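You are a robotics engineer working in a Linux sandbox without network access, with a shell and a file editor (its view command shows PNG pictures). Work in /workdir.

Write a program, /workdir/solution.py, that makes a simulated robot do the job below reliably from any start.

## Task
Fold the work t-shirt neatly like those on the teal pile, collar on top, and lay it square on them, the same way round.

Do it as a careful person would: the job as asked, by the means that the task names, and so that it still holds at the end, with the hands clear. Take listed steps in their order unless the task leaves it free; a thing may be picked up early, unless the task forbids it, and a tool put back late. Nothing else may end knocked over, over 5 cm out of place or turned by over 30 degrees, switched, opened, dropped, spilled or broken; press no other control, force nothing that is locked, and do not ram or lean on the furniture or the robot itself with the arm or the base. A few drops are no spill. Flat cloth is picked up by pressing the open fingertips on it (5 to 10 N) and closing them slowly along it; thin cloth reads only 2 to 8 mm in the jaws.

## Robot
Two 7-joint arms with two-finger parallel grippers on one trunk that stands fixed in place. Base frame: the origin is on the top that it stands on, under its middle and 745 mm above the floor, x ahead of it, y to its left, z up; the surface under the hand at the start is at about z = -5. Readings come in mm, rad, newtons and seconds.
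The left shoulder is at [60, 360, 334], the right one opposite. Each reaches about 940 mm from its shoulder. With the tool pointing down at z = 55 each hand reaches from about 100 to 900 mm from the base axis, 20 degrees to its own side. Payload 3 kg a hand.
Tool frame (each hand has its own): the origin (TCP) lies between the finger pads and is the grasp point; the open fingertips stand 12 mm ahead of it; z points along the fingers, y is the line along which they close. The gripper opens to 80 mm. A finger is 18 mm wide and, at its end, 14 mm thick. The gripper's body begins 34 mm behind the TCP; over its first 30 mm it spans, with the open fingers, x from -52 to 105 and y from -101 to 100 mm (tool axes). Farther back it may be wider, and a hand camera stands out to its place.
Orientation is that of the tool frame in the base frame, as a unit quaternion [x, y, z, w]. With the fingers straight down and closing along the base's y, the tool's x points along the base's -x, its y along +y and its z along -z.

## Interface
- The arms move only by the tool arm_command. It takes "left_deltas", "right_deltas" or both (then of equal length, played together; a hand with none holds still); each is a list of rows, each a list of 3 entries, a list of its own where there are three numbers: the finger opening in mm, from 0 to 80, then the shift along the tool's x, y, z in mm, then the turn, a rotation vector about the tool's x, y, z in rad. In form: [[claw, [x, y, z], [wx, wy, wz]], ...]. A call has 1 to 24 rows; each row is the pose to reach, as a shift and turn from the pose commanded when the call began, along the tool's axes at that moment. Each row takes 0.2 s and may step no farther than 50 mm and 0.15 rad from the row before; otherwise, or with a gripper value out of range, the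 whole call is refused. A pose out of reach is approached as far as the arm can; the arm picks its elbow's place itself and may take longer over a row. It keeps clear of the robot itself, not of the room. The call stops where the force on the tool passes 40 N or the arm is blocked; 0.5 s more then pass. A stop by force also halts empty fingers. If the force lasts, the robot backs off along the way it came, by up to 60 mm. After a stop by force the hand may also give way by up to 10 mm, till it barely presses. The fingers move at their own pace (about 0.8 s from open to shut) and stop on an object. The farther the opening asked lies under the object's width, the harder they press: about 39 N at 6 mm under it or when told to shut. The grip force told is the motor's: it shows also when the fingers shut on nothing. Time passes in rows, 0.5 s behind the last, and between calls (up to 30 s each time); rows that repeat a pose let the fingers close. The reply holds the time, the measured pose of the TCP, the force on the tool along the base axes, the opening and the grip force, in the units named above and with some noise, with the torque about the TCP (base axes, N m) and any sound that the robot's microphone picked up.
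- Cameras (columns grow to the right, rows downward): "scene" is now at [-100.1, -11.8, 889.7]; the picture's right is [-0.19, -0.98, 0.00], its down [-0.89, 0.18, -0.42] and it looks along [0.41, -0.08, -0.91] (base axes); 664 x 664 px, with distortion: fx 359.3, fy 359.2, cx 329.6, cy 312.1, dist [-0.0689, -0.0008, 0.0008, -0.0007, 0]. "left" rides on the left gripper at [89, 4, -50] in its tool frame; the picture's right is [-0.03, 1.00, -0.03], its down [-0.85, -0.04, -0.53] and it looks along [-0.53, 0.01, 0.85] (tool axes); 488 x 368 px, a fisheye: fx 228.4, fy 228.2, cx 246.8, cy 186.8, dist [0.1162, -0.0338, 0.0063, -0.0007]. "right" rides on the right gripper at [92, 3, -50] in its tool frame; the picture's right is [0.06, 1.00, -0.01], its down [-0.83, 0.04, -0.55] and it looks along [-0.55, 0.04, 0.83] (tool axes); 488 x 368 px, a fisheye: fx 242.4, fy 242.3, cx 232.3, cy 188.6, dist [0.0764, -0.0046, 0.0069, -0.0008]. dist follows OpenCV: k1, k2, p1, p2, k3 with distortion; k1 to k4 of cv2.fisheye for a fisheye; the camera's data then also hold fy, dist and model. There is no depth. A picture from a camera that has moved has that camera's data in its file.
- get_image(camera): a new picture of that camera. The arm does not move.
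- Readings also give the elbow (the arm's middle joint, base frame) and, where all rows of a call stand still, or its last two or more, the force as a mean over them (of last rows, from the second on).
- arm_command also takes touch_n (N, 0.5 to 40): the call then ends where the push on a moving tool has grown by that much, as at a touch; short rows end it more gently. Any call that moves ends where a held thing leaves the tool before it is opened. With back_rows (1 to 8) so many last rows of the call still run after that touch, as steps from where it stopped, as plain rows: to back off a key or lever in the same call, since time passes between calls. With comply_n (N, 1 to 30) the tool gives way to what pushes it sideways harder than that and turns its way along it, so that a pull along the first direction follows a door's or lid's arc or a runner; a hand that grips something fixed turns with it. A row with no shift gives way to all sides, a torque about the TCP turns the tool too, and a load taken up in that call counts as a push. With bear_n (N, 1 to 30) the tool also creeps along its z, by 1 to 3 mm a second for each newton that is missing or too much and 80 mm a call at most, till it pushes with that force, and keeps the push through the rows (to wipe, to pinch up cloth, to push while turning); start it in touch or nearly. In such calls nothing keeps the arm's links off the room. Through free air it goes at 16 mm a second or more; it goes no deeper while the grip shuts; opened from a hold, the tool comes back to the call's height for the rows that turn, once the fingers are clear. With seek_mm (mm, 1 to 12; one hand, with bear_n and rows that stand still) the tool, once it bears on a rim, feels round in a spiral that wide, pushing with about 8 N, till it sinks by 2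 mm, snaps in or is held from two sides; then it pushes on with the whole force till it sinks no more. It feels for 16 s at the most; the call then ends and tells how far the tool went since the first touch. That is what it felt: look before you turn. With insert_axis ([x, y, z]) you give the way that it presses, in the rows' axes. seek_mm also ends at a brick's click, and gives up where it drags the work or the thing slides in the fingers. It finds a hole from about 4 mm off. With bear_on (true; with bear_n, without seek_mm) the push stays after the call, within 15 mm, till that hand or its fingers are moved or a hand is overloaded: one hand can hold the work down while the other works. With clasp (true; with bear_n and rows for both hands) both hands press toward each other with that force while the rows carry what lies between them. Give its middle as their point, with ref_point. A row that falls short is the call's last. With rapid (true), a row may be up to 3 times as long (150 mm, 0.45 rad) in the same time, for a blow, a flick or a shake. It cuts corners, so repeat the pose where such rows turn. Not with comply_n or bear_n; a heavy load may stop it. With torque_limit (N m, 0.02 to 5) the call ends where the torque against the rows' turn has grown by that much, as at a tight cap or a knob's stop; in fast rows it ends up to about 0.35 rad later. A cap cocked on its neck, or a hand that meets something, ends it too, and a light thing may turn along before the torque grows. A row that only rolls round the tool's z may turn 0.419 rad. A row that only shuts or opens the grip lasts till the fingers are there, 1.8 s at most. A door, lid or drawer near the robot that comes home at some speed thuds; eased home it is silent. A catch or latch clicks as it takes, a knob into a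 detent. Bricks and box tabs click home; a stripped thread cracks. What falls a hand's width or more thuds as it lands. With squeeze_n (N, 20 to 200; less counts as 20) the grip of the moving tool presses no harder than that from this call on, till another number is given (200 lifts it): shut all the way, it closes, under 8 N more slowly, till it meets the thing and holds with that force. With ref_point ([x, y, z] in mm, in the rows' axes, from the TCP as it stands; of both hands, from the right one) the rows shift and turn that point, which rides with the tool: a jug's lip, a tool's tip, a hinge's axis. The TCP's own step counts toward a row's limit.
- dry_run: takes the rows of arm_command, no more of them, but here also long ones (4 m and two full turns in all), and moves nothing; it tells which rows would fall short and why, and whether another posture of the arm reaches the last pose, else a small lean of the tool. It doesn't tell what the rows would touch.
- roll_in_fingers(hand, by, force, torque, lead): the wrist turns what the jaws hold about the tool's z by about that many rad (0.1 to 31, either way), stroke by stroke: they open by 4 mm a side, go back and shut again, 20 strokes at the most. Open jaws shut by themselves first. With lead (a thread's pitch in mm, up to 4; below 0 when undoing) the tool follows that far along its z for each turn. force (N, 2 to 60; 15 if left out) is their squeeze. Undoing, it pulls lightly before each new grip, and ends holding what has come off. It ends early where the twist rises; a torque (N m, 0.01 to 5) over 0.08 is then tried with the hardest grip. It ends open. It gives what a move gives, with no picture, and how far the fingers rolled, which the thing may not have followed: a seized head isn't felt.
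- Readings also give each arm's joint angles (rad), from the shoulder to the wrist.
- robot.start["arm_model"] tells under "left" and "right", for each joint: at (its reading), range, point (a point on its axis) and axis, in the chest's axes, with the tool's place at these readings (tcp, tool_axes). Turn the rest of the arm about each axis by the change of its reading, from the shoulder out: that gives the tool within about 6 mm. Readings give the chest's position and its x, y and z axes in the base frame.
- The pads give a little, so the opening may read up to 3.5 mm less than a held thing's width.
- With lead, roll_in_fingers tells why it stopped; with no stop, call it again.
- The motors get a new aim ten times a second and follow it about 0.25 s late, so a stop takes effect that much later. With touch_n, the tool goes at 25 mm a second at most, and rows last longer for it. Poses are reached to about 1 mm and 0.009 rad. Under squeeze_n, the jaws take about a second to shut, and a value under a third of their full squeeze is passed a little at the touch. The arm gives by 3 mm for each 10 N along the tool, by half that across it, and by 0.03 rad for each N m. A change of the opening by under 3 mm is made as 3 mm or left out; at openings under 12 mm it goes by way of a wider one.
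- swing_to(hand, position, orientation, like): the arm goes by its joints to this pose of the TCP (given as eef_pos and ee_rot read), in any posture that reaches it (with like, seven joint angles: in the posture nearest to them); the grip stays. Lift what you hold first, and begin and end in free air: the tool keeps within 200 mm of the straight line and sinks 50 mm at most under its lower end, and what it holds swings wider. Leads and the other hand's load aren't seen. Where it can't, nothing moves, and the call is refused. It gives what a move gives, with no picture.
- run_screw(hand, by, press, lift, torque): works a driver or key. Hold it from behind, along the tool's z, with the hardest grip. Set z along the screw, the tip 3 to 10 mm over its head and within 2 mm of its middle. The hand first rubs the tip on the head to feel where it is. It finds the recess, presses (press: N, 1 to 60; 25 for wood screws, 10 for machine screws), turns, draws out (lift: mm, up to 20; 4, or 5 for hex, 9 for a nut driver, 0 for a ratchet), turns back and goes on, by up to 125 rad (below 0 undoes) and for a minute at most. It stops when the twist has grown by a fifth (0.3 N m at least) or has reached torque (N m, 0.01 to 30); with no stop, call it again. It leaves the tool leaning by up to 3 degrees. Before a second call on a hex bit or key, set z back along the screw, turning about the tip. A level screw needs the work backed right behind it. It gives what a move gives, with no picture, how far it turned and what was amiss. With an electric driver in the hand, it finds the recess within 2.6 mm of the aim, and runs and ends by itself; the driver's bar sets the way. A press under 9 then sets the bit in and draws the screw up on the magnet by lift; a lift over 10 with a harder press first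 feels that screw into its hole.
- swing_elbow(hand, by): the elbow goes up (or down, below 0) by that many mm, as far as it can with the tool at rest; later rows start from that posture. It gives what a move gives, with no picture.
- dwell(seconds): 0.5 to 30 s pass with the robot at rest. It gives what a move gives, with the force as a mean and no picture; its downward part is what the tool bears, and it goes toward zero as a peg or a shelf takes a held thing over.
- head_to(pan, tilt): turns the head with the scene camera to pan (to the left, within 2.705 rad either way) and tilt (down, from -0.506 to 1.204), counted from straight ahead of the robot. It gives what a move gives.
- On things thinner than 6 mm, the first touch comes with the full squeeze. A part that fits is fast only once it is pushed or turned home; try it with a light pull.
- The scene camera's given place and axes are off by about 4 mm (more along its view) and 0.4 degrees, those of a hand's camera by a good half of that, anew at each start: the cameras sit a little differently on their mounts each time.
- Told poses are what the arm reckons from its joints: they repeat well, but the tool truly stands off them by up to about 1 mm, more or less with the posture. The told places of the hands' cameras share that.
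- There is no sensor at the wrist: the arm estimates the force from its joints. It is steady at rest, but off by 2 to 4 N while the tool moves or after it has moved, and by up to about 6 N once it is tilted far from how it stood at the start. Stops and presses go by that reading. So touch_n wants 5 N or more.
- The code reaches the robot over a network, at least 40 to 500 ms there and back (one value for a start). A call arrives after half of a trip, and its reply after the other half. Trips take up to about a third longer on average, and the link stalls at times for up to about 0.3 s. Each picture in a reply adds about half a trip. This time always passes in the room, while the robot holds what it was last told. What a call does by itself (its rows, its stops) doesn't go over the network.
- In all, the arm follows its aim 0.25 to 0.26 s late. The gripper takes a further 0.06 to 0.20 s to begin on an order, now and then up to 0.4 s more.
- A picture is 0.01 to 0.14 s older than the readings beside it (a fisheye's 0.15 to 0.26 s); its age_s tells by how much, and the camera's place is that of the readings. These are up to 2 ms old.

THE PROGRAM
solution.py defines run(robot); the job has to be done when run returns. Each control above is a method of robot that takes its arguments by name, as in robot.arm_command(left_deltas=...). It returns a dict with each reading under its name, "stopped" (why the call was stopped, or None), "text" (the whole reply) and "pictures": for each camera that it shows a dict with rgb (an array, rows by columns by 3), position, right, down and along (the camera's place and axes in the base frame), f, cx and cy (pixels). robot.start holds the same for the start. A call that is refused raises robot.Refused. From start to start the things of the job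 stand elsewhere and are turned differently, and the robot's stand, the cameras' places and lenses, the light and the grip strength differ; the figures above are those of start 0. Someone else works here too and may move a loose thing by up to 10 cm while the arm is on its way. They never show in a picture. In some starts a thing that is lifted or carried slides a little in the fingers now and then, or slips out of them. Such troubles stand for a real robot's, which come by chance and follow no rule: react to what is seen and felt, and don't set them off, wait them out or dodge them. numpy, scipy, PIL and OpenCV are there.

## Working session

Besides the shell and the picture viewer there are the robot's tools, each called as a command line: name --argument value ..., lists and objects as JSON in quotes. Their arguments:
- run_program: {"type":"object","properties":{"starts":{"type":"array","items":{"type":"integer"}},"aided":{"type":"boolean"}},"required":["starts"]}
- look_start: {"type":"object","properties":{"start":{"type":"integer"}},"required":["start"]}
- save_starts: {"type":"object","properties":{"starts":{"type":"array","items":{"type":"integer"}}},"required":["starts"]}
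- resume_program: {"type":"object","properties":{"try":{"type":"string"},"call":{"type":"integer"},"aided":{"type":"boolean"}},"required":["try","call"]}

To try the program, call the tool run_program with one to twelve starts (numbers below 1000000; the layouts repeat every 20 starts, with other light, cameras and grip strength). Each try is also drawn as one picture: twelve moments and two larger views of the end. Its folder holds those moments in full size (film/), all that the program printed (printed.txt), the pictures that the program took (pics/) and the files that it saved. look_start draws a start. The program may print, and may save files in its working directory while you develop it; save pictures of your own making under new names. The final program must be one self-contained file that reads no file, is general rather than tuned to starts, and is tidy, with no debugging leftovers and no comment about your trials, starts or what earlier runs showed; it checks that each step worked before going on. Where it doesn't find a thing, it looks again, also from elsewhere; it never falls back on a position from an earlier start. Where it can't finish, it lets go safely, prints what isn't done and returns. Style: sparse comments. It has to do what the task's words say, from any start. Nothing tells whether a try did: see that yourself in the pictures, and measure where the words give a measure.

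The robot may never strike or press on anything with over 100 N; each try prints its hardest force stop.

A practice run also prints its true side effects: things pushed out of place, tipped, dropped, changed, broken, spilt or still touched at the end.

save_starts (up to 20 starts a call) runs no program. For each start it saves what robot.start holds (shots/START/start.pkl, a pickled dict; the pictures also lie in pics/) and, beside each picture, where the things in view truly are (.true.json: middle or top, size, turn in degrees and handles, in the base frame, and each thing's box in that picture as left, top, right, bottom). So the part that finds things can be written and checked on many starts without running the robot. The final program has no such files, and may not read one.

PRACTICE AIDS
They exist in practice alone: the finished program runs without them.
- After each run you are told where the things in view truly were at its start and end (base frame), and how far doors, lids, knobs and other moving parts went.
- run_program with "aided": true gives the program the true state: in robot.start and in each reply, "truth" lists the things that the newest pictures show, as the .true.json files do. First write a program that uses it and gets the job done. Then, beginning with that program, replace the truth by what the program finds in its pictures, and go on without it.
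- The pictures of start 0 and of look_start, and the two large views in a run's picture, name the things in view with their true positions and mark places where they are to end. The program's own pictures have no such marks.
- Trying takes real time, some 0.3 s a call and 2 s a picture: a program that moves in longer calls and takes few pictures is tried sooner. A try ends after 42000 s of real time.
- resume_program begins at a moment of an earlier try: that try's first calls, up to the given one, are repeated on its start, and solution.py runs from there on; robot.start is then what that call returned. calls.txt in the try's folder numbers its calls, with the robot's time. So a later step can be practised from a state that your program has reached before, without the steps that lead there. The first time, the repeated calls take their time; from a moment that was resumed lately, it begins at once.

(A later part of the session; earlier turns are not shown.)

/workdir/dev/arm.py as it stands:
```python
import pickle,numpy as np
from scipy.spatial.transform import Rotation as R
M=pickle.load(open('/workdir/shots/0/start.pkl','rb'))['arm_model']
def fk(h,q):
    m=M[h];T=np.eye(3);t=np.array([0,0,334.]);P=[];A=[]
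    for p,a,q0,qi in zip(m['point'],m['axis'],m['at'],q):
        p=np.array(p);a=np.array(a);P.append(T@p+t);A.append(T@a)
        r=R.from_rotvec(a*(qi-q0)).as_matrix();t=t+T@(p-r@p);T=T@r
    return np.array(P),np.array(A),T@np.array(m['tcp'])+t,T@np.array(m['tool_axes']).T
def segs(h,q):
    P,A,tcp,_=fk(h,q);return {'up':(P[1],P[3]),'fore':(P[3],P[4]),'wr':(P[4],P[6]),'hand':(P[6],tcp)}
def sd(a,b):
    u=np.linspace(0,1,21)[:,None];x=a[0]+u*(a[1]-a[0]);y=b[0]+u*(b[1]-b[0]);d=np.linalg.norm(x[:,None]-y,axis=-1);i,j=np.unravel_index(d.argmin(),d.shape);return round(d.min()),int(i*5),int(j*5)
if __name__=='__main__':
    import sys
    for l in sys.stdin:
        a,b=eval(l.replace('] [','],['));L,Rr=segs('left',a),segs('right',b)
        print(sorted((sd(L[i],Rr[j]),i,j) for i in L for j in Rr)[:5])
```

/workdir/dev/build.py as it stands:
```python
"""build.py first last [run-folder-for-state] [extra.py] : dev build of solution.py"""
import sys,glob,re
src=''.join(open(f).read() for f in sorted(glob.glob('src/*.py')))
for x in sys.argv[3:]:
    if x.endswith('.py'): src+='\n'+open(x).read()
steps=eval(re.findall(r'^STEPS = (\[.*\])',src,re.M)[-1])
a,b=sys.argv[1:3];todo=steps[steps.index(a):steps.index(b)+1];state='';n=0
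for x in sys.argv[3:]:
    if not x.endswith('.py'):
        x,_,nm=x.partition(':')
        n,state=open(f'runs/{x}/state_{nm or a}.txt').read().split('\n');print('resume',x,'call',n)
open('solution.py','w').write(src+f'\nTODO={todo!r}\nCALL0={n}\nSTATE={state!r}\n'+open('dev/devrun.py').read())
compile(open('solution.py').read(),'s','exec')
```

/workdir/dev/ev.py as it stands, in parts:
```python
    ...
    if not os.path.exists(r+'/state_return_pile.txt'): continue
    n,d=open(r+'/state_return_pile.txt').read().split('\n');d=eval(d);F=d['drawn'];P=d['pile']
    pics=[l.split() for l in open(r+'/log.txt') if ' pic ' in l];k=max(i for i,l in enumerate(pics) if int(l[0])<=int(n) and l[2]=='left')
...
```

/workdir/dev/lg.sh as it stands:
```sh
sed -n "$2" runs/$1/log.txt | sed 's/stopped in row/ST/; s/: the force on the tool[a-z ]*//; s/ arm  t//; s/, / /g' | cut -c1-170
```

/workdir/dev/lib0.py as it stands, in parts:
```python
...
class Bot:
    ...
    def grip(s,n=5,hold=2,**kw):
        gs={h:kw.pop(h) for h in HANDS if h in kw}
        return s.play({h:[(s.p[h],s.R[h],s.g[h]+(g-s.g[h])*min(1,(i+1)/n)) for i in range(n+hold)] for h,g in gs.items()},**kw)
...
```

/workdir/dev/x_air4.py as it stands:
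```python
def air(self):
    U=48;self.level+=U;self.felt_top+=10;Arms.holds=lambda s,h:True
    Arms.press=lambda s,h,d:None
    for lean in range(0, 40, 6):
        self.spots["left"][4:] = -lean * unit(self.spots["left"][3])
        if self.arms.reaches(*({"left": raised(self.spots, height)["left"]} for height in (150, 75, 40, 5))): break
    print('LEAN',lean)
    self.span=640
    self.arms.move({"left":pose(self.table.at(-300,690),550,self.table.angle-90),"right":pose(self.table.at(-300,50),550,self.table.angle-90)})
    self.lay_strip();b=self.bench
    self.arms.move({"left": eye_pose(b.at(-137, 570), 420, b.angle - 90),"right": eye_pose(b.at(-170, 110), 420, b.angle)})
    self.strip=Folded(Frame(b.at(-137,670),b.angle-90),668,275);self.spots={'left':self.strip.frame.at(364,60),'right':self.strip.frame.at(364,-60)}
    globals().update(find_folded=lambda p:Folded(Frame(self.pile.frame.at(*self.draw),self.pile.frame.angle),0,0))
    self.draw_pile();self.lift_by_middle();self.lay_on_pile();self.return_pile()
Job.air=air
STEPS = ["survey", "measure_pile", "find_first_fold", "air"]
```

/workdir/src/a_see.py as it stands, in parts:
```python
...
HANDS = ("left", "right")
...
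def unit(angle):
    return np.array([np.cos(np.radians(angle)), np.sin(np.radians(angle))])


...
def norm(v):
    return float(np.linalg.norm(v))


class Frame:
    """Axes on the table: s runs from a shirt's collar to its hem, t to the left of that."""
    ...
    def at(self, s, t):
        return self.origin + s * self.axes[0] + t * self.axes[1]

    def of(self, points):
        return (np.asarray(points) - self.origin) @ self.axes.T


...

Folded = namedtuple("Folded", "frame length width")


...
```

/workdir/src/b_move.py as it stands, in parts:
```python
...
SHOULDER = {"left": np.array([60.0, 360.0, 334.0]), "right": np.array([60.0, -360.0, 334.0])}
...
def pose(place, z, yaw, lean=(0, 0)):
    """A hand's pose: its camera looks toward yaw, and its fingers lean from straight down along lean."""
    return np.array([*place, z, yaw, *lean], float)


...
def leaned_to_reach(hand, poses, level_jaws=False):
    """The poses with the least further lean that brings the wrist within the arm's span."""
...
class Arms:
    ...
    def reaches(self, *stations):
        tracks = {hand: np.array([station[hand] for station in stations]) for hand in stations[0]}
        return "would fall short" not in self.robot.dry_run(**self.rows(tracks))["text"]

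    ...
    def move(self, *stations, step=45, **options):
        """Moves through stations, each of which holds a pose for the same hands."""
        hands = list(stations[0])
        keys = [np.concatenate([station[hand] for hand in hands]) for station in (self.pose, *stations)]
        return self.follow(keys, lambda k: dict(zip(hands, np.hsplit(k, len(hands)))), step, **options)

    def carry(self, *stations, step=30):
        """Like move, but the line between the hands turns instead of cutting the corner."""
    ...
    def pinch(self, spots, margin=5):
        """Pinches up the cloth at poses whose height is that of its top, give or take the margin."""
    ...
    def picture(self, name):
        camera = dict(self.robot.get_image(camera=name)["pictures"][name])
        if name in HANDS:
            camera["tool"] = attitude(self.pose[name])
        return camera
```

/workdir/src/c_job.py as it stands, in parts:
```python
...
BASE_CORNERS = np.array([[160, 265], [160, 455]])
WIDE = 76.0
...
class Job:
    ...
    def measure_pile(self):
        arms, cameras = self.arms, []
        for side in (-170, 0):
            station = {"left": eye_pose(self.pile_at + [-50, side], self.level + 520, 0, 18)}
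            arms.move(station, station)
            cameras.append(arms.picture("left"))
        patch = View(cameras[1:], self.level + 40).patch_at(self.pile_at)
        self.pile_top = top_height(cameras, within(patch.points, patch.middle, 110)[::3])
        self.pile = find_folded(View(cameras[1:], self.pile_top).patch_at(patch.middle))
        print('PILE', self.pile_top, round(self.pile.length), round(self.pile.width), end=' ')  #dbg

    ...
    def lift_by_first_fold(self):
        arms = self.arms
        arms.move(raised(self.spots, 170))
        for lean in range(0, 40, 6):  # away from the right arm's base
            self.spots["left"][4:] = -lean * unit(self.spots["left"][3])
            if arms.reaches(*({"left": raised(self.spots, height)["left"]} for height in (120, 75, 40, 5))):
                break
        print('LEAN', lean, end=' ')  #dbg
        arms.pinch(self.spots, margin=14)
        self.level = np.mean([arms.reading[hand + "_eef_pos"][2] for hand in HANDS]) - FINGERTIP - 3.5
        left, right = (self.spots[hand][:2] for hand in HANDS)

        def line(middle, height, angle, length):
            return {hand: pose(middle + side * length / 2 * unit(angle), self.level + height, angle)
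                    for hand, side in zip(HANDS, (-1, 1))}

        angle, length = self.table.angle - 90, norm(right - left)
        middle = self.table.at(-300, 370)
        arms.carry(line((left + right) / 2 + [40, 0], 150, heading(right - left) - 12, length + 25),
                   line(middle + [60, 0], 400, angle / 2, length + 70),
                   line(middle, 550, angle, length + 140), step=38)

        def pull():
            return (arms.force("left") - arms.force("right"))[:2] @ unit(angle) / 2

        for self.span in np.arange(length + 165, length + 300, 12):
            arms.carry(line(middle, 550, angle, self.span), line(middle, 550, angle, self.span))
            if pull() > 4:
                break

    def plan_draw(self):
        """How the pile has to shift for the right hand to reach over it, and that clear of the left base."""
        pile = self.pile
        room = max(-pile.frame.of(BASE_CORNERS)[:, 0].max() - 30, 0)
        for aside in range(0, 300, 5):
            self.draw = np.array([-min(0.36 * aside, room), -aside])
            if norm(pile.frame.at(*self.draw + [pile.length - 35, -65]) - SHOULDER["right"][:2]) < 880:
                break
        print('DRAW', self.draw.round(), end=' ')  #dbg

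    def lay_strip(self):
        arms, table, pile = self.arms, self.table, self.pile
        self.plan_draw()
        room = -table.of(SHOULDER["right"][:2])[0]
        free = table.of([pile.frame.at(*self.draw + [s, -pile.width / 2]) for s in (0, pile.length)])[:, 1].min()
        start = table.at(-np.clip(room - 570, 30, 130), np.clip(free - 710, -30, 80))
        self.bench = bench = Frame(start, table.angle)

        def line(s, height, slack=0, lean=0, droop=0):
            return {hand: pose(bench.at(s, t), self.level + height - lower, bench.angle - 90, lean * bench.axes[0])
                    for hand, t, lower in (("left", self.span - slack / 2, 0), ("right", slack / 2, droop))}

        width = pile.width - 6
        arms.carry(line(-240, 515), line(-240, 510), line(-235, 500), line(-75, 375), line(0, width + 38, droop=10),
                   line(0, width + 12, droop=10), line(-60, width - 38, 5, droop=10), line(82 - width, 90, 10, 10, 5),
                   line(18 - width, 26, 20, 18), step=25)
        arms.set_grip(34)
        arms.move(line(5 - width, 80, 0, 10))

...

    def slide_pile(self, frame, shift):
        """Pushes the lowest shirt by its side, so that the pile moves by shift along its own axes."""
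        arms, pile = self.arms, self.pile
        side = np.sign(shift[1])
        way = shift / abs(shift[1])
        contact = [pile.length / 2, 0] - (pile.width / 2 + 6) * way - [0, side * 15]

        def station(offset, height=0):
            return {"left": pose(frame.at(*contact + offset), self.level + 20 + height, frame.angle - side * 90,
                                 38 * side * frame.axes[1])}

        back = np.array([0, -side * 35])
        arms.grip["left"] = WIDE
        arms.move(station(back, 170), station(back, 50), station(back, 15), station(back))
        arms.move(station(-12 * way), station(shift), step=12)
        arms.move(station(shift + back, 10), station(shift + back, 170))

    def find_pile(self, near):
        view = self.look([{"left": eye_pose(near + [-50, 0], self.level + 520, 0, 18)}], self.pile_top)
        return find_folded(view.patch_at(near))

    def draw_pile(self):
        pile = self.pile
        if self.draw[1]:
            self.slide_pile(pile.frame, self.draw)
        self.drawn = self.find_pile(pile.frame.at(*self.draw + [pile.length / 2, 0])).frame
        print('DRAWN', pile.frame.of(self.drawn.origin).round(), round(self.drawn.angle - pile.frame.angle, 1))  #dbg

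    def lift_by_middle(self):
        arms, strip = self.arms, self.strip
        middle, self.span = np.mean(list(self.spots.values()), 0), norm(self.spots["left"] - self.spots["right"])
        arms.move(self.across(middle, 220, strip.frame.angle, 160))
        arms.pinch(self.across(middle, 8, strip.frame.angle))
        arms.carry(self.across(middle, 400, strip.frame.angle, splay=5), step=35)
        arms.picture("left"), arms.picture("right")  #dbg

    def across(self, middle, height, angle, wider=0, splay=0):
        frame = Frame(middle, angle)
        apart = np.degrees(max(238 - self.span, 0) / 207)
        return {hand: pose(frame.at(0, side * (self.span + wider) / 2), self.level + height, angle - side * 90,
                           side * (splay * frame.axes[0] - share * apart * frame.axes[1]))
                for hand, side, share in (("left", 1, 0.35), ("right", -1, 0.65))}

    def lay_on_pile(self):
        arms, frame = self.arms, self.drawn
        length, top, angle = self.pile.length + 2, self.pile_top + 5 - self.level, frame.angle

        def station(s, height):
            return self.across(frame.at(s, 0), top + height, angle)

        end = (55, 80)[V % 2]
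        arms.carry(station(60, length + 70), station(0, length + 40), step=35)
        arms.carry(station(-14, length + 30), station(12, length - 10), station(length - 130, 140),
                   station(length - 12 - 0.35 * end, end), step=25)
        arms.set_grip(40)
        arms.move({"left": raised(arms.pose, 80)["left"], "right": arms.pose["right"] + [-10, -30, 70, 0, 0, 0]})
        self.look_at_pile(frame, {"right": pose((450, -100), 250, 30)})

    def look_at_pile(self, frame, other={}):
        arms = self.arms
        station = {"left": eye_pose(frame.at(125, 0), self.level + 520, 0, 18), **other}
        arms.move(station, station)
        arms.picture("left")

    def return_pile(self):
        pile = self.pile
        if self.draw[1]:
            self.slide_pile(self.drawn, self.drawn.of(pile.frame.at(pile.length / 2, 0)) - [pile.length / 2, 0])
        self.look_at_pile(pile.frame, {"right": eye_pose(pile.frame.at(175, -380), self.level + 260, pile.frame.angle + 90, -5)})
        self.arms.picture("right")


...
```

View /workdir/pics/t.png

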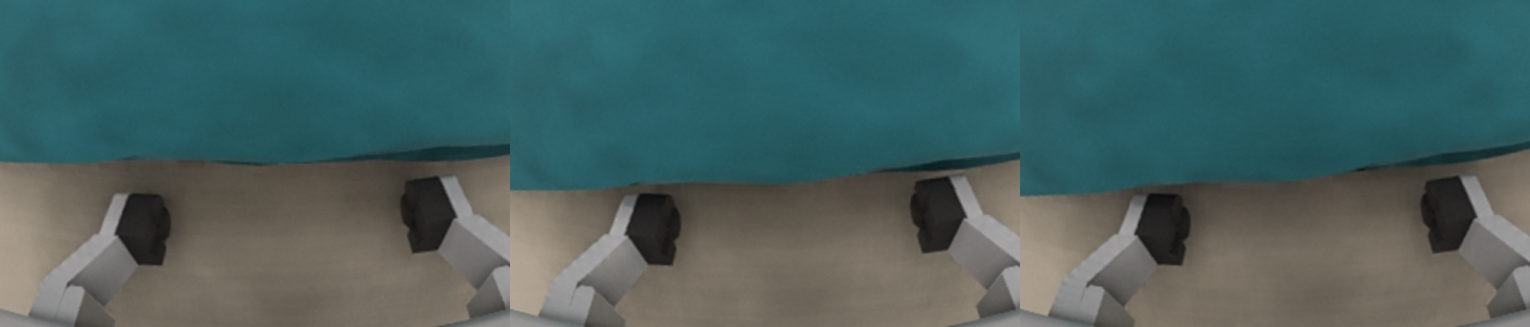

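```bash
cd /workdir && python - <<'E'
s=open('src/c_job.py').read()
def between(a,b,new):
    global s
    i=s.index(a);j=s.index(b,i);s=s[:i]+new+s[j:]
between("    def plan_draw","    def lay_strip",'''    def plan_draw(self):
        """Where the pile has to lie for the right hand to reach over it, clear of the left base."""
        pile = self.pile
        room = max(-pile.frame.of(BASE_CORNERS)[:, 0].max() - 30, 0)
        for aside in range(0, 300, 5):
            turn = -np.degrees(min(aside / 1000, room / (pile.width + aside) * 2))
            middle = pile.middle + aside * unit(pile.frame.angle - 90 + turn / 2)
            self.drawn = pile.moved(middle, pile.frame.angle + turn)
            if norm(self.drawn.frame.at(pile.length - 35, -65) - SHOULDER["right"][:2]) < 875:
                break
        print('DRAW', aside, round(turn), end=' ')  #dbg

''')
s=s.replace("pile.frame.at(*self.draw + [s, -pile.width / 2])","self.drawn.frame.at(s, -pile.width / 2)").replace("free - 710, -30, 80","free - 715, -50, 80")
s=s.replace("line(18 - width, 26, 20, 18)","line(22 - width, 26, 20, 18)")
between("    def slide_pile","    def find_pile",'''    def slide_pile(self, pile, goal):
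        """Pushes the lowest shirt by its side with both fingertips, which also steer it."""
        arms = self.arms
        side = np.sign(pile.frame.of(goal.middle)[1])

        def station(frame, gap, height=0):
            return {"left": pose(frame.at(pile.length / 2, -side * (pile.width / 2 + 20 + gap)),
                                 self.level + 17.5 + height, frame.angle - side * 90, 30 * side * frame.axes[1])}

        arms.grip["left"] = WIDE
        arms.move(*(station(pile.frame, 35, height) for height in (170, 50, 15, 4)))
        arms.move(station(pile.frame, 20), station(pile.frame, 0), station(goal.frame, 0), step=14)
        arms.move(station(goal.frame, 30, 10), station(goal.frame, 35, 170))

''')
between("    def draw_pile","    def lay_on_pile",'''    def draw_pile(self):
        plan = self.drawn  #dbg
        if norm(self.drawn.middle - self.pile.middle) > 1:
            self.slide_pile(self.pile, self.drawn)
        self.drawn = self.find_pile(self.drawn.middle)
        print('DRAWN', (plan.frame.of(self.drawn.middle) - plan.frame.of(plan.middle)).round(), round(self.drawn.frame.angle - plan.frame.angle, 1))  #dbg

    def lift_by_middle(self):
        arms, angle = self.arms, self.strip.frame.angle
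        middle, self.span = np.mean(list(self.spots.values()), 0), norm(self.spots["left"] - self.spots["right"])
        apart = np.degrees(max(232 - self.span, 0) / 207)
        self.apart = {"left": 0.4 * apart, "right": 0.6 * apart}
        arms.move(self.across(middle, 220, angle, 160))
        while self.apart["right"] < 35 and not arms.reaches(*(self.across(middle, height, angle, -8)
                                                              for height in (80, 15))):
            self.apart["right"] += 4
        print('APART', round(self.apart['right']), end=' ')  #dbg
        arms.pinch(self.across(middle, 8, angle))
        arms.carry(self.across(middle, 60, angle, splay=3), self.across(middle, 400, angle, splay=6), step=35)
        arms.picture("left"), arms.picture("right")  #dbg

    def across(self, middle, height, angle, wider=0, splay=0):
        frame = Frame(middle, angle)
        return {hand: pose(frame.at(0, side * (self.span + wider) / 2), self.level + height, angle - side * 90,
                           side * (splay * frame.axes[0] - self.apart[hand] * frame.axes[1]))
                for hand, side in zip(HANDS, (1, -1))}

''')
s=s.replace("arms, frame = self.arms, self.drawn\n","arms, frame = self.arms, self.drawn.frame\n")
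between("        if self.draw[1]:\n            self.slide_pile(self.drawn","        self.look_at_pile(pile.frame, {\"right\": eye",'''        if norm(self.drawn.middle - pile.middle) > 10:
            self.slide_pile(self.drawn, pile)
''')
open('src/c_job.py','w').write(s)

s=open('src/a_see.py').read()
s=s.replace('''Folded = namedtuple("Folded", "frame length width")
''','''class Folded(namedtuple("Folded", "frame length width")):
    @property
    def middle(self):
        return self.frame.at(self.length / 2, 0)

    def moved(self, middle, angle):
        return self._replace(frame=Frame(middle - self.length / 2 * unit(angle), angle))
''')
open('src/a_see.py','w').write(s)
s=open('src/b_move.py').read()
s=s.replace('''        tracks = {hand: np.array([station[hand] for station in stations]) for hand in stations[0]}
''','''        tracks = {hand: leaned_to_reach(hand, np.array([station[hand] for station in stations]), level_jaws=True)
                  for hand in stations[0]}
''')
open('src/b_move.py','w').write(s)
s=open('dev/ev.py').read().replace("F=d['drawn'];","F=d['drawn'].frame;");open('dev/ev.py','w').write(s)
s=open('dev/x_air4.py').read().replace("self.felt_top+=10","self.pile_top+=10").replace("Folded(Frame(self.pile.frame.at(*self.draw),self.pile.frame.angle),0,0)","self.drawn")
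s=s[:s.index("    for lean in")]+s[s.index("    self.span=640"):]
open('dev/x_air4.py','w').write(s)
E
python dev/build.py survey air dev/x_air4.py
```

```text
(no output)
```

run_program --starts '[5,19]' --aided true

```text
start 5: the program ran to its end; ended at 88 s after 40 calls; force stops 0; side effects: none; picture: runs/027_start5/film.png
truly, at the start (base frame, mm): work t-shirt middle [425.0, -44.0, 9.0], its own corners (two of the hem, then the upper outer ends) [[667.0, -260.0, 1.0], [722.0, 200.0, 12.0], [326.0, 277.0, 13.0], [272.0, -390.0, 5.0]], the middle of its top edge [192.0, -52.0, 1.0], 72% lying open; folded work t-shirt middle [520.0, 510.0, 28.0], turned 90.0 degrees; folded work t-shirt middle [515.0, 509.0, 8.0], turned 88.0 degrees
truly, at the end (base frame, mm): work t-shirt middle [425.0, -44.0, 9.0], its own corners (two of the hem, then the upper outer ends) [[667.0, -260.0, 1.0], [722.0, 200.0, 12.0], [326.0, 277.0, 13.0], [272.0, -390.0, 5.0]], the middle of its top edge [192.0, -52.0, 1.0], 72% lying open; folded work t-shirt middle [520.0, 510.0, 28.0], turned 90.0 degrees; folded work t-shirt middle [515.0, 509.0, 8.0], turned 88.0 degrees
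PILE 35.0 348 271 DRAW 135 -8 DRAWN [0. 0.] 0.0
APART 19 PINCH [(0.0, 21, -2), (0.0, 28, 1)] END 40 87.8 wall 57

start 19: the program ran to its end; ended at 93 s after 40 calls; force stops 0; side effects: none; picture: runs/027_start19/film.png
truly, at the start (base frame, mm): work t-shirt middle [419.0, 41.0, 3.0], its own corners (two of the hem, then the upper outer ends) [[712.0, -97.0, -5.0], [635.0, 359.0, 6.0], [233.0, 321.0, 7.0], [370.0, -334.0, 0.0]], the middle of its top edge [198.0, -33.0, -5.0], 72% lying open; folded work t-shirt middle [407.0, 602.0, 23.0], turned 103.0 degrees; folded work t-shirt middle [402.0, 602.0, 2.0], turned 101.0 degrees
truly, at the end (base frame, mm): work t-shirt middle [419.0, 41.0, 3.0], its own corners (two of the hem, then the upper outer ends) [[712.0, -97.0, -5.0], [635.0, 359.0, 6.0], [233.0, 321.0, 7.0], [370.0, -334.0, 0.0]], the middle of its top edge [198.0, -33.0, -5.0], 72% lying open; folded work t-shirt middle [407.0, 602.0, 23.0], turned 103.0 degrees; folded work t-shirt middle [402.0, 602.0, 2.0], turned 101.0 degrees
PILE 27.0 348 271 DRAW 200 -11 DRAWN [0. 0.] 0.0
APART 19 PINCH [(0.0, 23, 1), (0.0, 24, 0)] END 40 92.5 wall 58
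```

```bash
cd /workdir && sed -i "s/print('PILE', /print('inset', (55, 65, 75)[V % 3], 'end', (55, 80)[V % 2], 'PILE', /" src/c_job.py && python dev/build.py survey return_pile
```

```text
(no output)
```

run_program --starts '[20,22,23,25,28,30,31,32,34,35,37,39]' --aided true

```text
start 20: the program ran to its end; ended at 108 s after 51 calls; force stops 1, the hardest at 40 N; side effects: none; picture: runs/028_start20/film.png
truly, at the start (base frame, mm): work t-shirt middle [350.0, -5.0, 6.0], its own corners (two of the hem, then the upper outer ends) [[630.0, -169.0, -3.0], [593.0, 293.0, 9.0], [189.0, 290.0, 9.0], [269.0, -375.0, 2.0]], the middle of its top edge [124.0, -59.0, -3.0], 72% lying open; folded work t-shirt middle [416.0, 540.0, 25.0], turned 96.0 degrees; folded work t-shirt middle [411.0, 540.0, 4.0], turned 93.0 degrees
truly, at the end (base frame, mm): work t-shirt middle [441.0, 536.0, 50.0], its own corners (two of the hem, then the upper outer ends) [[343.0, 463.0, 37.0], [298.0, 567.0, 39.0], [363.0, 546.0, 55.0], [344.0, 488.0, 64.0]], the middle of its top edge [259.0, 515.0, 36.0], 27% lying open; folded work t-shirt middle [422.0, 532.0, 25.0], turned 97.0 degrees; folded work t-shirt middle [417.0, 530.0, 4.0], turned 94.0 degrees
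inset 65 end 80 PILE 28.0 349 273 LEAN 0 PINCH [(3.6, 40, 4), (3.9, 28, 8)] DRAW 115 -7 STRIP 679 [(-138, 121), (-131, 127), (-133, 132), (-140, 137)] neck -3.0 DRAWN [ 6. -2.] 3.2
APART 16 PINCH [(7.2, 30, 2), (7.8, 30, 9)]   NOTE 51 stopped in row 13 (left hand): the force on the tool passed its limit at 40 N (the readings are from after the stop); th
AT [[428.0, 383.0, 11.0, -85.0, -3.0, 29.0]]
EXC return_pile stopped in row 13 (left hand): the force on the tool passed its limit at 40 N (the readings are from after the stop); the commanded pose is now the measured one
END 51 108.5 wall 933

start 22: the program ran to its end; ended at 118 s after 53 calls; force stops 1, the hardest at 49 N; side effects: none; picture: runs/028_start22/film.png
truly, at the start (base frame, mm): work t-shirt middle [386.0, -30.0, 4.0], its own corners (two of the hem, then the upper outer ends) [[627.0, -246.0, -4.0], [683.0, 213.0, 7.0], [287.0, 292.0, 8.0], [232.0, -376.0, 1.0]], the middle of its top edge [153.0, -37.0, -4.0], 72% lying open; folded work t-shirt middle [478.0, 484.0, 23.0], turned 72.0 degrees; folded work t-shirt middle [477.0, 496.0, 3.0], turned 69.0 degrees
truly, at the end (base frame, mm): work t-shirt middle [494.0, 432.0, 47.0], its own corners (two of the hem, then the upper outer ends) [[333.0, 377.0, 40.0], [394.0, 547.0, 48.0], [446.0, 459.0, 49.0], [406.0, 464.0, 60.0]], the middle of its top edge [320.0, 486.0, 35.0], 29% lying open; folded work t-shirt middle [471.0, 442.0, 23.0], turned 73.0 degrees; folded work t-shirt middle [470.0, 455.0, 3.0], turned 70.0 degrees
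inset 55 end 80 PILE 32.0 348 270 LEAN 0 PINCH [(3.7, 32, 5), (4.4, 10, 8)] DRAW 35 -2 STRIP 684 [(-135, 125), (-135, 134), (-134, 136), (-134, 135)] neck -2.0 DRAWN [ 6. -8.] 3.2
APART 12 PINCH [(7.1, 28, 3), (7.1, 26, 9)]   NOTE 53 stopped in row 5 (left hand): the force on the tool passed its limit at 49 N (the readings are from after the stop); the
AT [[420.0, 279.0, 9.0, -107.0, 8.0, 28.0]]
EXC return_pile stopped in row 5 (left hand): the force on the tool passed its limit at 49 N (the readings are from after the stop); the commanded pose is now the measured one
END 53 117.8 wall 1062

start 23: the program ran to its end; ended at 140 s after 57 calls; force stops 0; side effects: none; picture: runs/028_start23/film.png
truly, at the start (base frame, mm): work t-shirt middle [409.0, -31.0, 4.0], its own corners (two of the hem, then the upper outer ends) [[659.0, -237.0, -4.0], [696.0, 224.0, 7.0], [297.0, 287.0, 8.0], [269.0, -382.0, 1.0]], the middle of its top edge [177.0, -48.0, -4.0], 72% lying open; folded work t-shirt middle [538.0, 483.0, 24.0], turned 85.0 degrees; folded work t-shirt middle [532.0, 491.0, 3.0], turned 83.0 degrees
truly, at the end (base frame, mm): work t-shirt middle [559.0, 477.0, 52.0], its own corners (two of the hem, then the upper outer ends) [[456.0, 458.0, 38.0], [435.0, 522.0, 40.0], [515.0, 469.0, 41.0], [469.0, 502.0, 61.0]], the middle of its top edge [369.0, 503.0, 35.0], 27% lying open; folded work t-shirt middle [541.0, 479.0, 24.0], turned 86.0 degrees; folded work t-shirt middle [536.0, 486.0, 3.0], turned 84.0 degrees
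inset 75 end 80 PILE 30.0 346 270 LEAN 0 PINCH [(4.3, 21, 7), (6.0, 5, 6)] DRAW 110 -6 STRIP 674 [(-134, 115), (-130, 128), (-132, 131), (-135, 134)] neck -7.0 DRAWN [ 5. -4.] 2.7
APART 24 PINCH [(8.4, 17, 5), (7.0, 14, 6)] END 57 137.9 wall 1173

start 25: the program ran to its end; ended at 130 s after 57 calls; force stops 0; side effects: none; picture: runs/028_start25/film.png
truly, at the start (base frame, mm): work t-shirt middle [425.0, -44.0, 9.0], its own corners (two of the hem, then the upper outer ends) [[667.0, -260.0, 1.0], [722.0, 200.0, 12.0], [326.0, 277.0, 13.0], [272.0, -390.0, 5.0]], the middle of its top edge [192.0, -52.0, 1.0], 72% lying open; folded work t-shirt middle [520.0, 510.0, 28.0], turned 90.0 degrees; folded work t-shirt middle [515.0, 509.0, 8.0], turned 88.0 degrees
truly, at the end (base frame, mm): work t-shirt middle [539.0, 507.0, 54.0], its own corners (two of the hem, then the upper outer ends) [[403.0, 407.0, 53.0], [431.0, 542.0, 42.0], [459.0, 552.0, 61.0], [440.0, 507.0, 52.0]], the middle of its top edge [350.0, 494.0, 40.0], 28% lying open; folded work t-shirt middle [521.0, 504.0, 28.0], turned 92.0 degrees; folded work t-shirt middle [516.0, 505.0, 8.0], turned 89.0 degrees
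inset 75 end 55 PILE 27.0 351 273 LEAN 0 PINCH [(3.8, 38, 4), (3.8, 38, 7)] DRAW 135 -8 STRIP 679 [(-131, 127), (-129, 134), (-139, 134), (-141, 143)] neck -0.0 DRAWN [ 7. -5.] 3.1
APART 22 PINCH [(6.5, 32, 3), (5.8, 34, 6)] END 57 129.2 wall 1155

start 28: the program ran to its end; ended at 124 s after 58 calls; force stops 0; side effects: none; picture: runs/028_start28/film.png
truly, at the start (base frame, mm): work t-shirt middle [375.0, -32.0, 2.0], its own corners (two of the hem, then the upper outer ends) [[650.0, -204.0, -6.0], [628.0, 258.0, 5.0], [224.0, 269.0, 6.0], [282.0, -398.0, -1.0]], the middle of its top edge [147.0, -78.0, -6.0], 72% lying open; folded work t-shirt middle [552.0, 496.0, 21.0], turned 85.0 degrees
truly, at the end (base frame, mm): work t-shirt middle [571.0, 481.0, 47.0], its own corners (two of the hem, then the upper outer ends) [[442.0, 420.0, 36.0], [464.0, 533.0, 38.0], [500.0, 526.0, 51.0], [477.0, 467.0, 57.0]], the middle of its top edge [389.0, 499.0, 33.0], 27% lying open; folded work t-shirt middle [553.0, 486.0, 21.0], turned 86.0 degrees; folded work t-shirt middle [549.0, 491.0, 1.0], turned 83.0 degrees
inset 65 end 55 PILE 28.0 349 271 LEAN 0 PINCH [(4.2, 26, 6), (4.0, 27, 8)] DRAW 125 -7 STRIP 679 [(-137, 124), (-132, 130), (-133, 137), (-148, 135)] neck -7.0 DRAWN [ 5. -8.] 2.9
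APART 24 PINCH [(7.0, 30, 6), (6.0, 26, 9)] END 58 123.6 wall 1011

start 30: the program ran to its end; ended at 9 s after 6 calls; force stops 0; side effects: none; picture: runs/028_start30/film.png
truly, at the start (base frame, mm): work t-shirt middle [402.0, -90.0, 4.0], its own corners (two of the hem, then the upper outer ends) [[706.0, -203.0, -5.0], [591.0, 245.0, 7.0], [194.0, 175.0, 7.0], [384.0, -468.0, 0.0]], the middle of its top edge [188.0, -181.0, -5.0], 72% lying open
truly, at the end (base frame, mm): work t-shirt middle [402.0, -90.0, 4.0], its own corners (two of the hem, then the upper outer ends) [[706.0, -203.0, -5.0], [591.0, 245.0, 7.0], [194.0, 175.0, 7.0], [384.0, -468.0, 0.0]], the middle of its top edge [188.0, -181.0, -5.0], 72% lying open
inset 65 end 80 PILE 29.0 348 271   NOTE 6 left : row 17 (row 17: the arm would meet the other arm; short by 19.0 mm and 0.017 rad)
AT [[298.0, -189.0, 246.0, 16.0, -15.0, -4.0], [749.0, -172.0, 252.0, 16.0, -8.0, -2.0]]
EXC find_first_fold an arm cannot reach its place
END 6 9.0 wall 8

start 31: the program ran to its end; ended at 133 s after 56 calls; force stops 0; side effects: none; picture: runs/028_start31/film.png
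truly, at the start (base frame, mm): work t-shirt middle [353.0, 11.0, 7.0], its own corners (two of the hem, then the upper outer ends) [[615.0, -180.0, -1.0], [625.0, 283.0, 10.0], [223.0, 321.0, 11.0], [235.0, -348.0, 4.0]], the middle of its top edge [122.0, -20.0, -1.0], 72% lying open; folded work t-shirt middle [460.0, 531.0, 26.0], turned 85.0 degrees; folded work t-shirt middle [454.0, 540.0, 6.0], turned 83.0 degrees
truly, at the end (base frame, mm): work t-shirt middle [483.0, 527.0, 49.0], its own corners (two of the hem, then the upper outer ends) [[364.0, 448.0, 40.0], [358.0, 611.0, 41.0], [415.0, 547.0, 41.0], [386.0, 542.0, 48.0]], the middle of its top edge [299.0, 551.0, 38.0], 29% lying open; folded work t-shirt middle [461.0, 524.0, 26.0], turned 87.0 degrees; folded work t-shirt middle [455.0, 530.0, 6.0], turned 84.0 degrees
inset 55 end 80 PILE 29.0 348 270 LEAN 0 PINCH [(3.5, 43, 6), (3.8, 43, 6)] DRAW 95 -5 STRIP 673 [(-139, 117), (-132, 123), (-129, 128), (-137, 138)] neck -4.0 DRAWN [ 4. -7.] 3.3
APART 14 PINCH [(7.0, 24, 4), (7.5, 27, 6)] END 56 131.6 wall 1107

start 32: the program ran to its end; ended at 118 s after 52 calls; force stops 1, the hardest at 40 N; side effects: staff pile was pushed out of place; picture: runs/028_start32/film.png
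truly, at the start (base frame, mm): work t-shirt middle [378.0, 4.0, 1.0], its own corners (two of the hem, then the upper outer ends) [[642.0, -183.0, -7.0], [647.0, 279.0, 4.0], [244.0, 313.0, 5.0], [264.0, -356.0, -2.0]], the middle of its top edge [148.0, -29.0, -7.0], 72% lying open; folded work t-shirt middle [525.0, 533.0, 21.0], turned 79.0 degrees; folded work t-shirt middle [522.0, 548.0, 0.0], turned 77.0 degrees
truly, at the end (base frame, mm): work t-shirt middle [527.0, 474.0, 43.0], its own corners (two of the hem, then the upper outer ends) [[397.0, 429.0, 40.0], [418.0, 550.0, 36.0], [446.0, 511.0, 35.0], [429.0, 490.0, 47.0]], the middle of its top edge [339.0, 507.0, 32.0], 29% lying open; folded work t-shirt middle [514.0, 474.0, 21.0], turned 78.0 degrees; folded work t-shirt middle [511.0, 488.0, 0.0], turned 76.0 degrees
inset 55 end 80 PILE 23.0 349 271 LEAN 0 PINCH [(4.0, 27, 5), (3.7, 44, 6)] DRAW 115 -7 STRIP 677 [(-138, 124), (-131, 130), (-134, 133), (-142, 144)] neck -9.0 DRAWN [ 4. -4.] 2.6
APART 13 PINCH [(7.1, 31, 4), (5.9, 29, 9)]   NOTE 52 stopped in row 11 (left hand): the force on the tool passed its limit at 40 N (the readings are from after the stop); th
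AT [[479.0, 329.0, 6.0, -103.0, 7.0, 29.0]]
EXC return_pile stopped in row 11 (left hand): the force on the tool passed its limit at 40 N (the readings are from after the stop); the commanded pose is now the measured one
END 52 118.3 wall 1018

start 34: the program ran to its end; ended at 116 s after 52 calls; force stops 1, the hardest at 40 N; side effects: staff pile was pushed out of place; picture: runs/028_start34/film.png
truly, at the start (base frame, mm): work t-shirt middle [399.0, 30.0, 10.0], its own corners (two of the hem, then the upper outer ends) [[683.0, -124.0, 2.0], [632.0, 335.0, 13.0], [229.0, 320.0, 14.0], [329.0, -342.0, 7.0]], the middle of its top edge [174.0, -31.0, 2.0], 72% lying open; folded work t-shirt middle [354.0, 577.0, 29.0], turned 101.0 degrees; folded work t-shirt middle [348.0, 581.0, 9.0], turned 98.0 degrees
truly, at the end (base frame, mm): work t-shirt middle [389.0, 491.0, 54.0], its own corners (two of the hem, then the upper outer ends) [[294.0, 414.0, 47.0], [264.0, 518.0, 42.0], [321.0, 497.0, 54.0], [288.0, 483.0, 59.0]], the middle of its top edge [205.0, 445.0, 41.0], 30% lying open; folded work t-shirt middle [372.0, 482.0, 29.0], turned 103.0 degrees; folded work t-shirt middle [367.0, 484.0, 9.0], turned 100.0 degrees
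inset 55 end 80 PILE 37.0 349 272 LEAN 0 PINCH [(4.7, 8, 5), (4.2, 28, 6)] DRAW 160 -3 STRIP 678 [(-139, 128), (-135, 137), (-137, 135), (-138, 139)] neck -7.0 DRAWN [ 2. -6.] 2.8
APART 12 PINCH [(6.5, 21, 5), (7.0, 17, 10)]   NOTE 52 stopped in row 11 (left hand): the force on the tool passed its limit at 40 N (the readings are from after the stop); th
AT [[400.0, 336.0, 15.0, -79.0, -6.0, 29.0]]
EXC return_pile stopped in row 11 (left hand): the force on the tool passed its limit at 40 N (the readings are from after the stop); the commanded pose is now the measured one
END 52 115.7 wall 949

start 35: the program ran to its end; ended at 112 s after 51 calls; force stops 1, the hardest at 40 N; side effects: staff pile was pushed out of place; staff tee is still touched; picture: runs/028_start35/film.png
truly, at the start (base frame, mm): work t-shirt middle [426.0, 2.0, 4.0], its own corners (two of the hem, then the upper outer ends) [[728.0, -116.0, -4.0], [620.0, 334.0, 7.0], [222.0, 269.0, 8.0], [403.0, -376.0, 1.0]], the middle of its top edge [211.0, -86.0, -4.0], 72% lying open
truly, at the end (base frame, mm): work t-shirt middle [359.0, 447.0, 47.0], its own corners (two of the hem, then the upper outer ends) [[255.0, 315.0, 38.0], [214.0, 485.0, 38.0], [309.0, 440.0, 39.0], [269.0, 450.0, 52.0]], the middle of its top edge [178.0, 401.0, 35.0], 29% lying open; folded work t-shirt middle [335.0, 442.0, 24.0], turned 102.0 degrees; folded work t-shirt middle [328.0, 450.0, 3.0], turned 100.0 degrees
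inset 55 end 55 PILE 29.0 350 271 LEAN 0 PINCH [(4.0, 38, 3), (3.6, 37, 5)] DRAW 90 0 STRIP 685 [(-137, 129), (-136, 136), (-136, 138), (-139, 138)] neck -5.0 DRAWN [ 1. -2.] 2.4
APART 12 PINCH [(7.2, 30, 4), (7.2, 30, 7)]   NOTE 51 stopped in row 6 (left hand): the force on the tool passed its limit at 40 N (the readings are from after the stop); the
AT [[366.0, 289.0, 9.0, -78.0, -6.0, 29.0]]
EXC return_pile stopped in row 6 (left hand): the force on the tool passed its limit at 40 N (the readings are from after the stop); the commanded pose is now the measured one
END 51 111.8 wall 1049

start 37: the program ran to its end; ended at 83 s after 46 calls; force stops 0; side effects: staff pile was pushed out of place; staff tee is still touched; picture: runs/028_start37/film.png
truly, at the start (base frame, mm): work t-shirt middle [352.0, -32.0, 6.0], its own corners (two of the hem, then the upper outer ends) [[658.0, -138.0, -3.0], [533.0, 307.0, 9.0], [137.0, 228.0, 9.0], [343.0, -410.0, 2.0]], the middle of its top edge [140.0, -128.0, -3.0], 72% lying open
truly, at the end (base frame, mm): work t-shirt middle [459.0, -83.0, 10.0], its own corners (two of the hem, then the upper outer ends) [[446.0, -399.0, -3.0], [571.0, -383.0, -3.0], [418.0, 12.0, -4.0], [463.0, 69.0, 0.0]], the middle of its top edge [420.0, 190.0, -3.0], 47% lying open
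inset 55 end 55 PILE 29.0 350 273 LEAN 24 PINCH [(4.3, 10, 5), (4.5, 8, 7)] DRAW 80 0 STRIP 685 [(-137, 135), (-141, 140), (-143, 141), (-146, 143)] neck 7.0 DRAWN [ 2. -3.] 2.2
APART 10 PINCH [(7.5, 22, 5), (7.3, 25, 7)]   NOTE 46 right : row 2 (row 2: joint 3 at its end (1 is at the shoulder); short by 4.0 mm and 0.0 rad)
AT [[550.0, -98.0, 55.0, -169.0, -6.0, -4.0], [380.0, -129.0, 51.0, 10.0, 10.0, 4.0]]
EXC lift_by_middle an arm cannot reach its place
END 46 82.8 wall 576

start 39: the program ran to its end; ended at 73 s after 40 calls; force stops 0; side effects: staff pile was pushed out of place; staff tee is still touched; picture: runs/028_start39/film.png
truly, at the start (base frame, mm): work t-shirt middle [419.0, 41.0, 3.0], its own corners (two of the hem, then the upper outer ends) [[712.0, -97.0, -5.0], [635.0, 359.0, 6.0], [233.0, 321.0, 7.0], [370.0, -334.0, 0.0]], the middle of its top edge [198.0, -33.0, -5.0], 72% lying open; folded work t-shirt middle [407.0, 602.0, 23.0], turned 103.0 degrees; folded work t-shirt middle [402.0, 602.0, 2.0], turned 101.0 degrees
truly, at the end (base frame, mm): work t-shirt middle [469.0, -93.0, -1.0], its own corners (two of the hem, then the upper outer ends) [[446.0, -428.0, -35.0], [590.0, -405.0, -43.0], [401.0, 29.0, -6.0], [488.0, 86.0, -2.0]], the middle of its top edge [435.0, 210.0, -5.0], 53% lying open
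inset 75 end 55 PILE 24.0 349 271 LEAN 0 PINCH [(3.7, 34, 4), (3.9, 35, 8)] DRAW 195 -11 STRIP 665 [(-133, 129), (-133, 134), (-136, 142), (-139, 145)] neck 7.0 DRAWN [ 7. -5.] 2.9
APART 18   NOTE 40 right : row 3 (row 3: the arm would meet the other arm; short by 5.0 mm and 0.0 rad)
AT [[417.0, -140.0, 15.0, 8.0, 18.0, 2.0]]
EXC lift_by_middle an arm cannot reach its place
END 40 73.4 wall 434
```

```bash
cd /workdir && RES=1.3 python dev/ev.py 5 028; for s in 20 22 32 34 35; do tail -n 3 runs/028_start$s/log.txt | sed 's/stopped in row/ST/; s/: the force on the tool[a-z ]*//; s/ arm  t//; s/, / /g; s/| r .*//; s/\] \[.*//'; done; tail -n 1 runs/028_start37/log.txt; for s in 30 39; do tail -n 1 runs/028_start$s/log.txt | tee /dev/stderr | python dev/arm.py| tr -d "' "; done
```

```text
028_start20 tips [[-5, -76], [-13, 73]] end [365, 364, 356] sides [(-146, 136), (-132, 134), (-131, 132)]
028_start22 tips [[5, -80], [-4, 72]] end [373, 367, 367] sides [(-162, 145), (-153, 142), (-139, 139)]
028_start23 tips [[-21, -62], [-14, 88]] end [354, 367, 352] sides [(-134, 136), (-130, 130), (-129, 135)]
028_start25 tips [[-8, -80], [-15, 64]] end [365, 367, 356] sides [(-152, 135), (-136, 137), (-130, 139)]
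028_start28 tips [[-10, -66], [-10, 74]] end [360, 363, 361] sides [(-139, 137), (-140, 131), (-135, 129)]
028_start31 tips [[-9, -57], [-4, 93]] end [363, 364, 353] sides [(-139, 148), (-145, 144), (-127, 134)]
028_start32 tips [[-18, -77], [-23, 69]] end [358, 359, 353] sides [(-146, 138), (-138, 140), (-128, 141)]
028_start34 tips [[-11, -76], [-19, 75]] end [363, 364, 361] sides [(-152, 149), (-144, 150), (-129, 141)]
028_start35 tips [[-6, -84], [-8, 68]] end [370, 365, 366] sides [(-160, 145), (-153, 143), (-135, 139)]
50 105.0  | l [429.1 234.4 14.1] F[-1.0 -1.4 0.4] o75.9 g0.1 
51 108.5 ST 13 (left hand)| l [427.6 383.4 10.7] F[-0.8 -1.8 0.6] o75.9 g0.2 
[0.681 0.457 -0.592 2.63 -0.824 0.349 -0.55
52 116.3  | l [413.8 258.7 11.8] F[-0.8 -3.3 -1.2] o75.8 g0.0 
53 117.8 ST 5 (left hand)| l [419.6 279.0 9.1] F[-1.3 -1.6 -1.2] o75.8 g0.0 
[0.065 0.4 0.229 2.583 -1.344 0.625 -0.295
51 115.5  | l [450.6 236.3 8.8] F[-2.1 0.9 -0.1] o75.6 g0.0 
52 118.3 ST 11 (left hand)| l [478.9 329.0 6.5] F[-1.1 -1.2 2.2] o75.6 g0.1 
[0.227 0.454 -0.082 2.468 -1.237 0.504 -0.464
51 112.8  | l [420.1 226.5 18.5] F[0.8 1.4 1.4] o76.4 g0.1 
52 115.7 ST 11 (left hand)| l [400.0 336.0 15.1] F[0.8 0.0 0.5] o76.4 g0.0 
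[0.799 0.405 -0.555 2.676 -0.642 0.429 -0.497
50 110.0  | l [372.5 256.7 12.1] F[0.4 -3.4 -0.7] o76.0 g0.0 
51 111.8 ST 6 (left hand)| l [365.5 289.4 9.4] F[-0.1 -1.4 0.3] o75.6 g0.1 
[0.545 0.347 -0.194 2.691 -0.771 0.534 -0.253
[0.637, 0.77, 0.106, 1.677, 0.072, 0.73, -2.297] [-2.325, -0.286, 2.824, 2.763, -0.695, -0.106, 1.033]
[((195,50,15),wr,fore),((196,75,80),wr,up),((199,0,75),hand,up),((206,0,15),hand,fore),((208,100,15),fore,fore)]
[((125,100,100),hand,hand),((162,50,0),wr,hand),((162,50,100),wr,wr),((170,60,90),fore,fore),((171,70,0),fore,wr)][1.044, 0.974, -0.361, 1.461, 0.578, 0.944, -2.574] [-1.429, -0.754, 2.351, 2.477, 1.957, 0.264, -0.963]
```

View /workdir/pics/t.png

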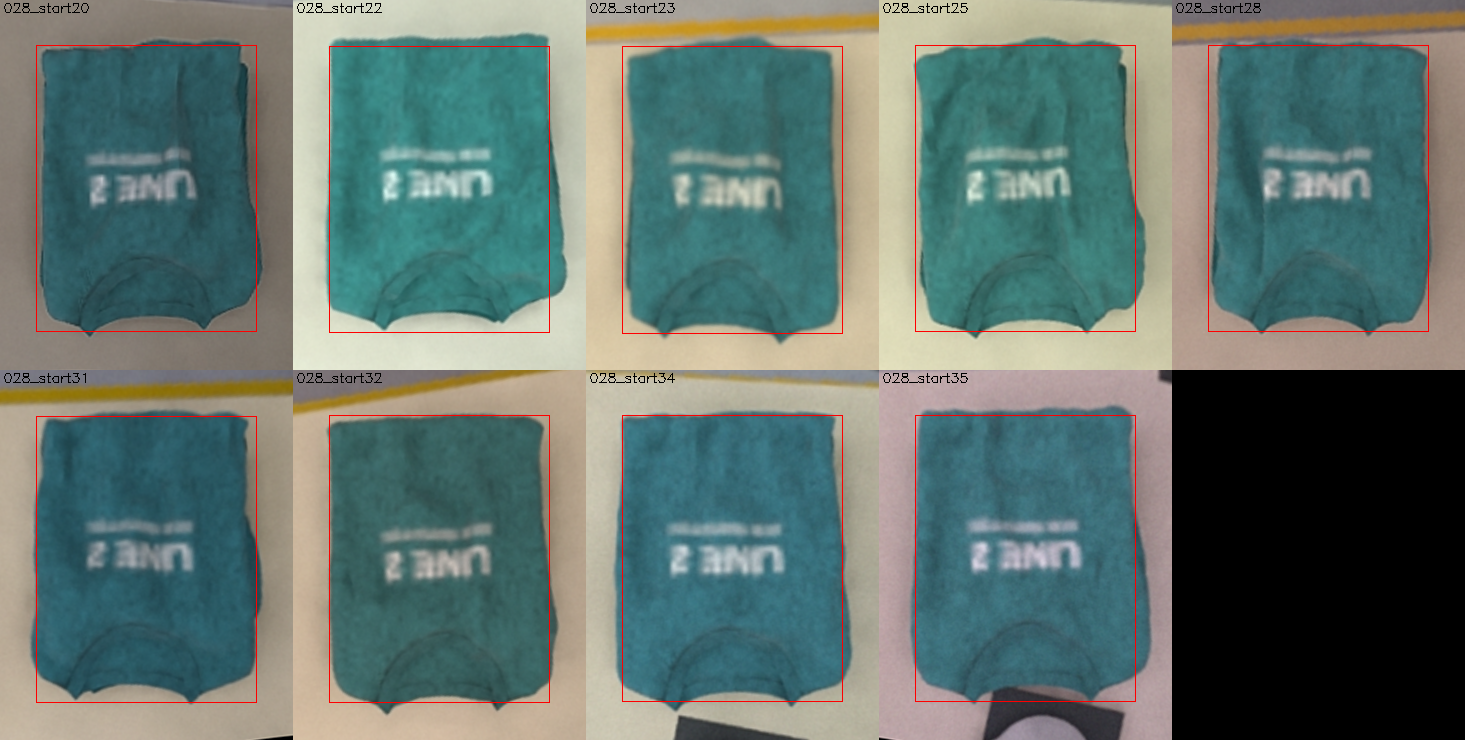

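```bash
cd /workdir && tail -n 1 runs/028_start30/log.txt; python - <<'E'
import cv2,glob,numpy as np,os
ims=[cv2.resize(cv2.imread(sorted(glob.glob(f'runs/028_start{s}/pics/*right.png'))[-1])[::-1,::-1][30:190,100:390],None,fx=1.3,fy=1.3,interpolation=cv2.INTER_CUBIC) for s in (23,25,28,31)]
cv2.imwrite('pics/t.png',np.hstack(ims))
E
```

```text
[0.546, 0.318, 0.593, 1.946, 0.101, 0.979, 1.339] [0.195, 0.703, 0.105, 1.215, -0.065, 1.367, 0.023]
```

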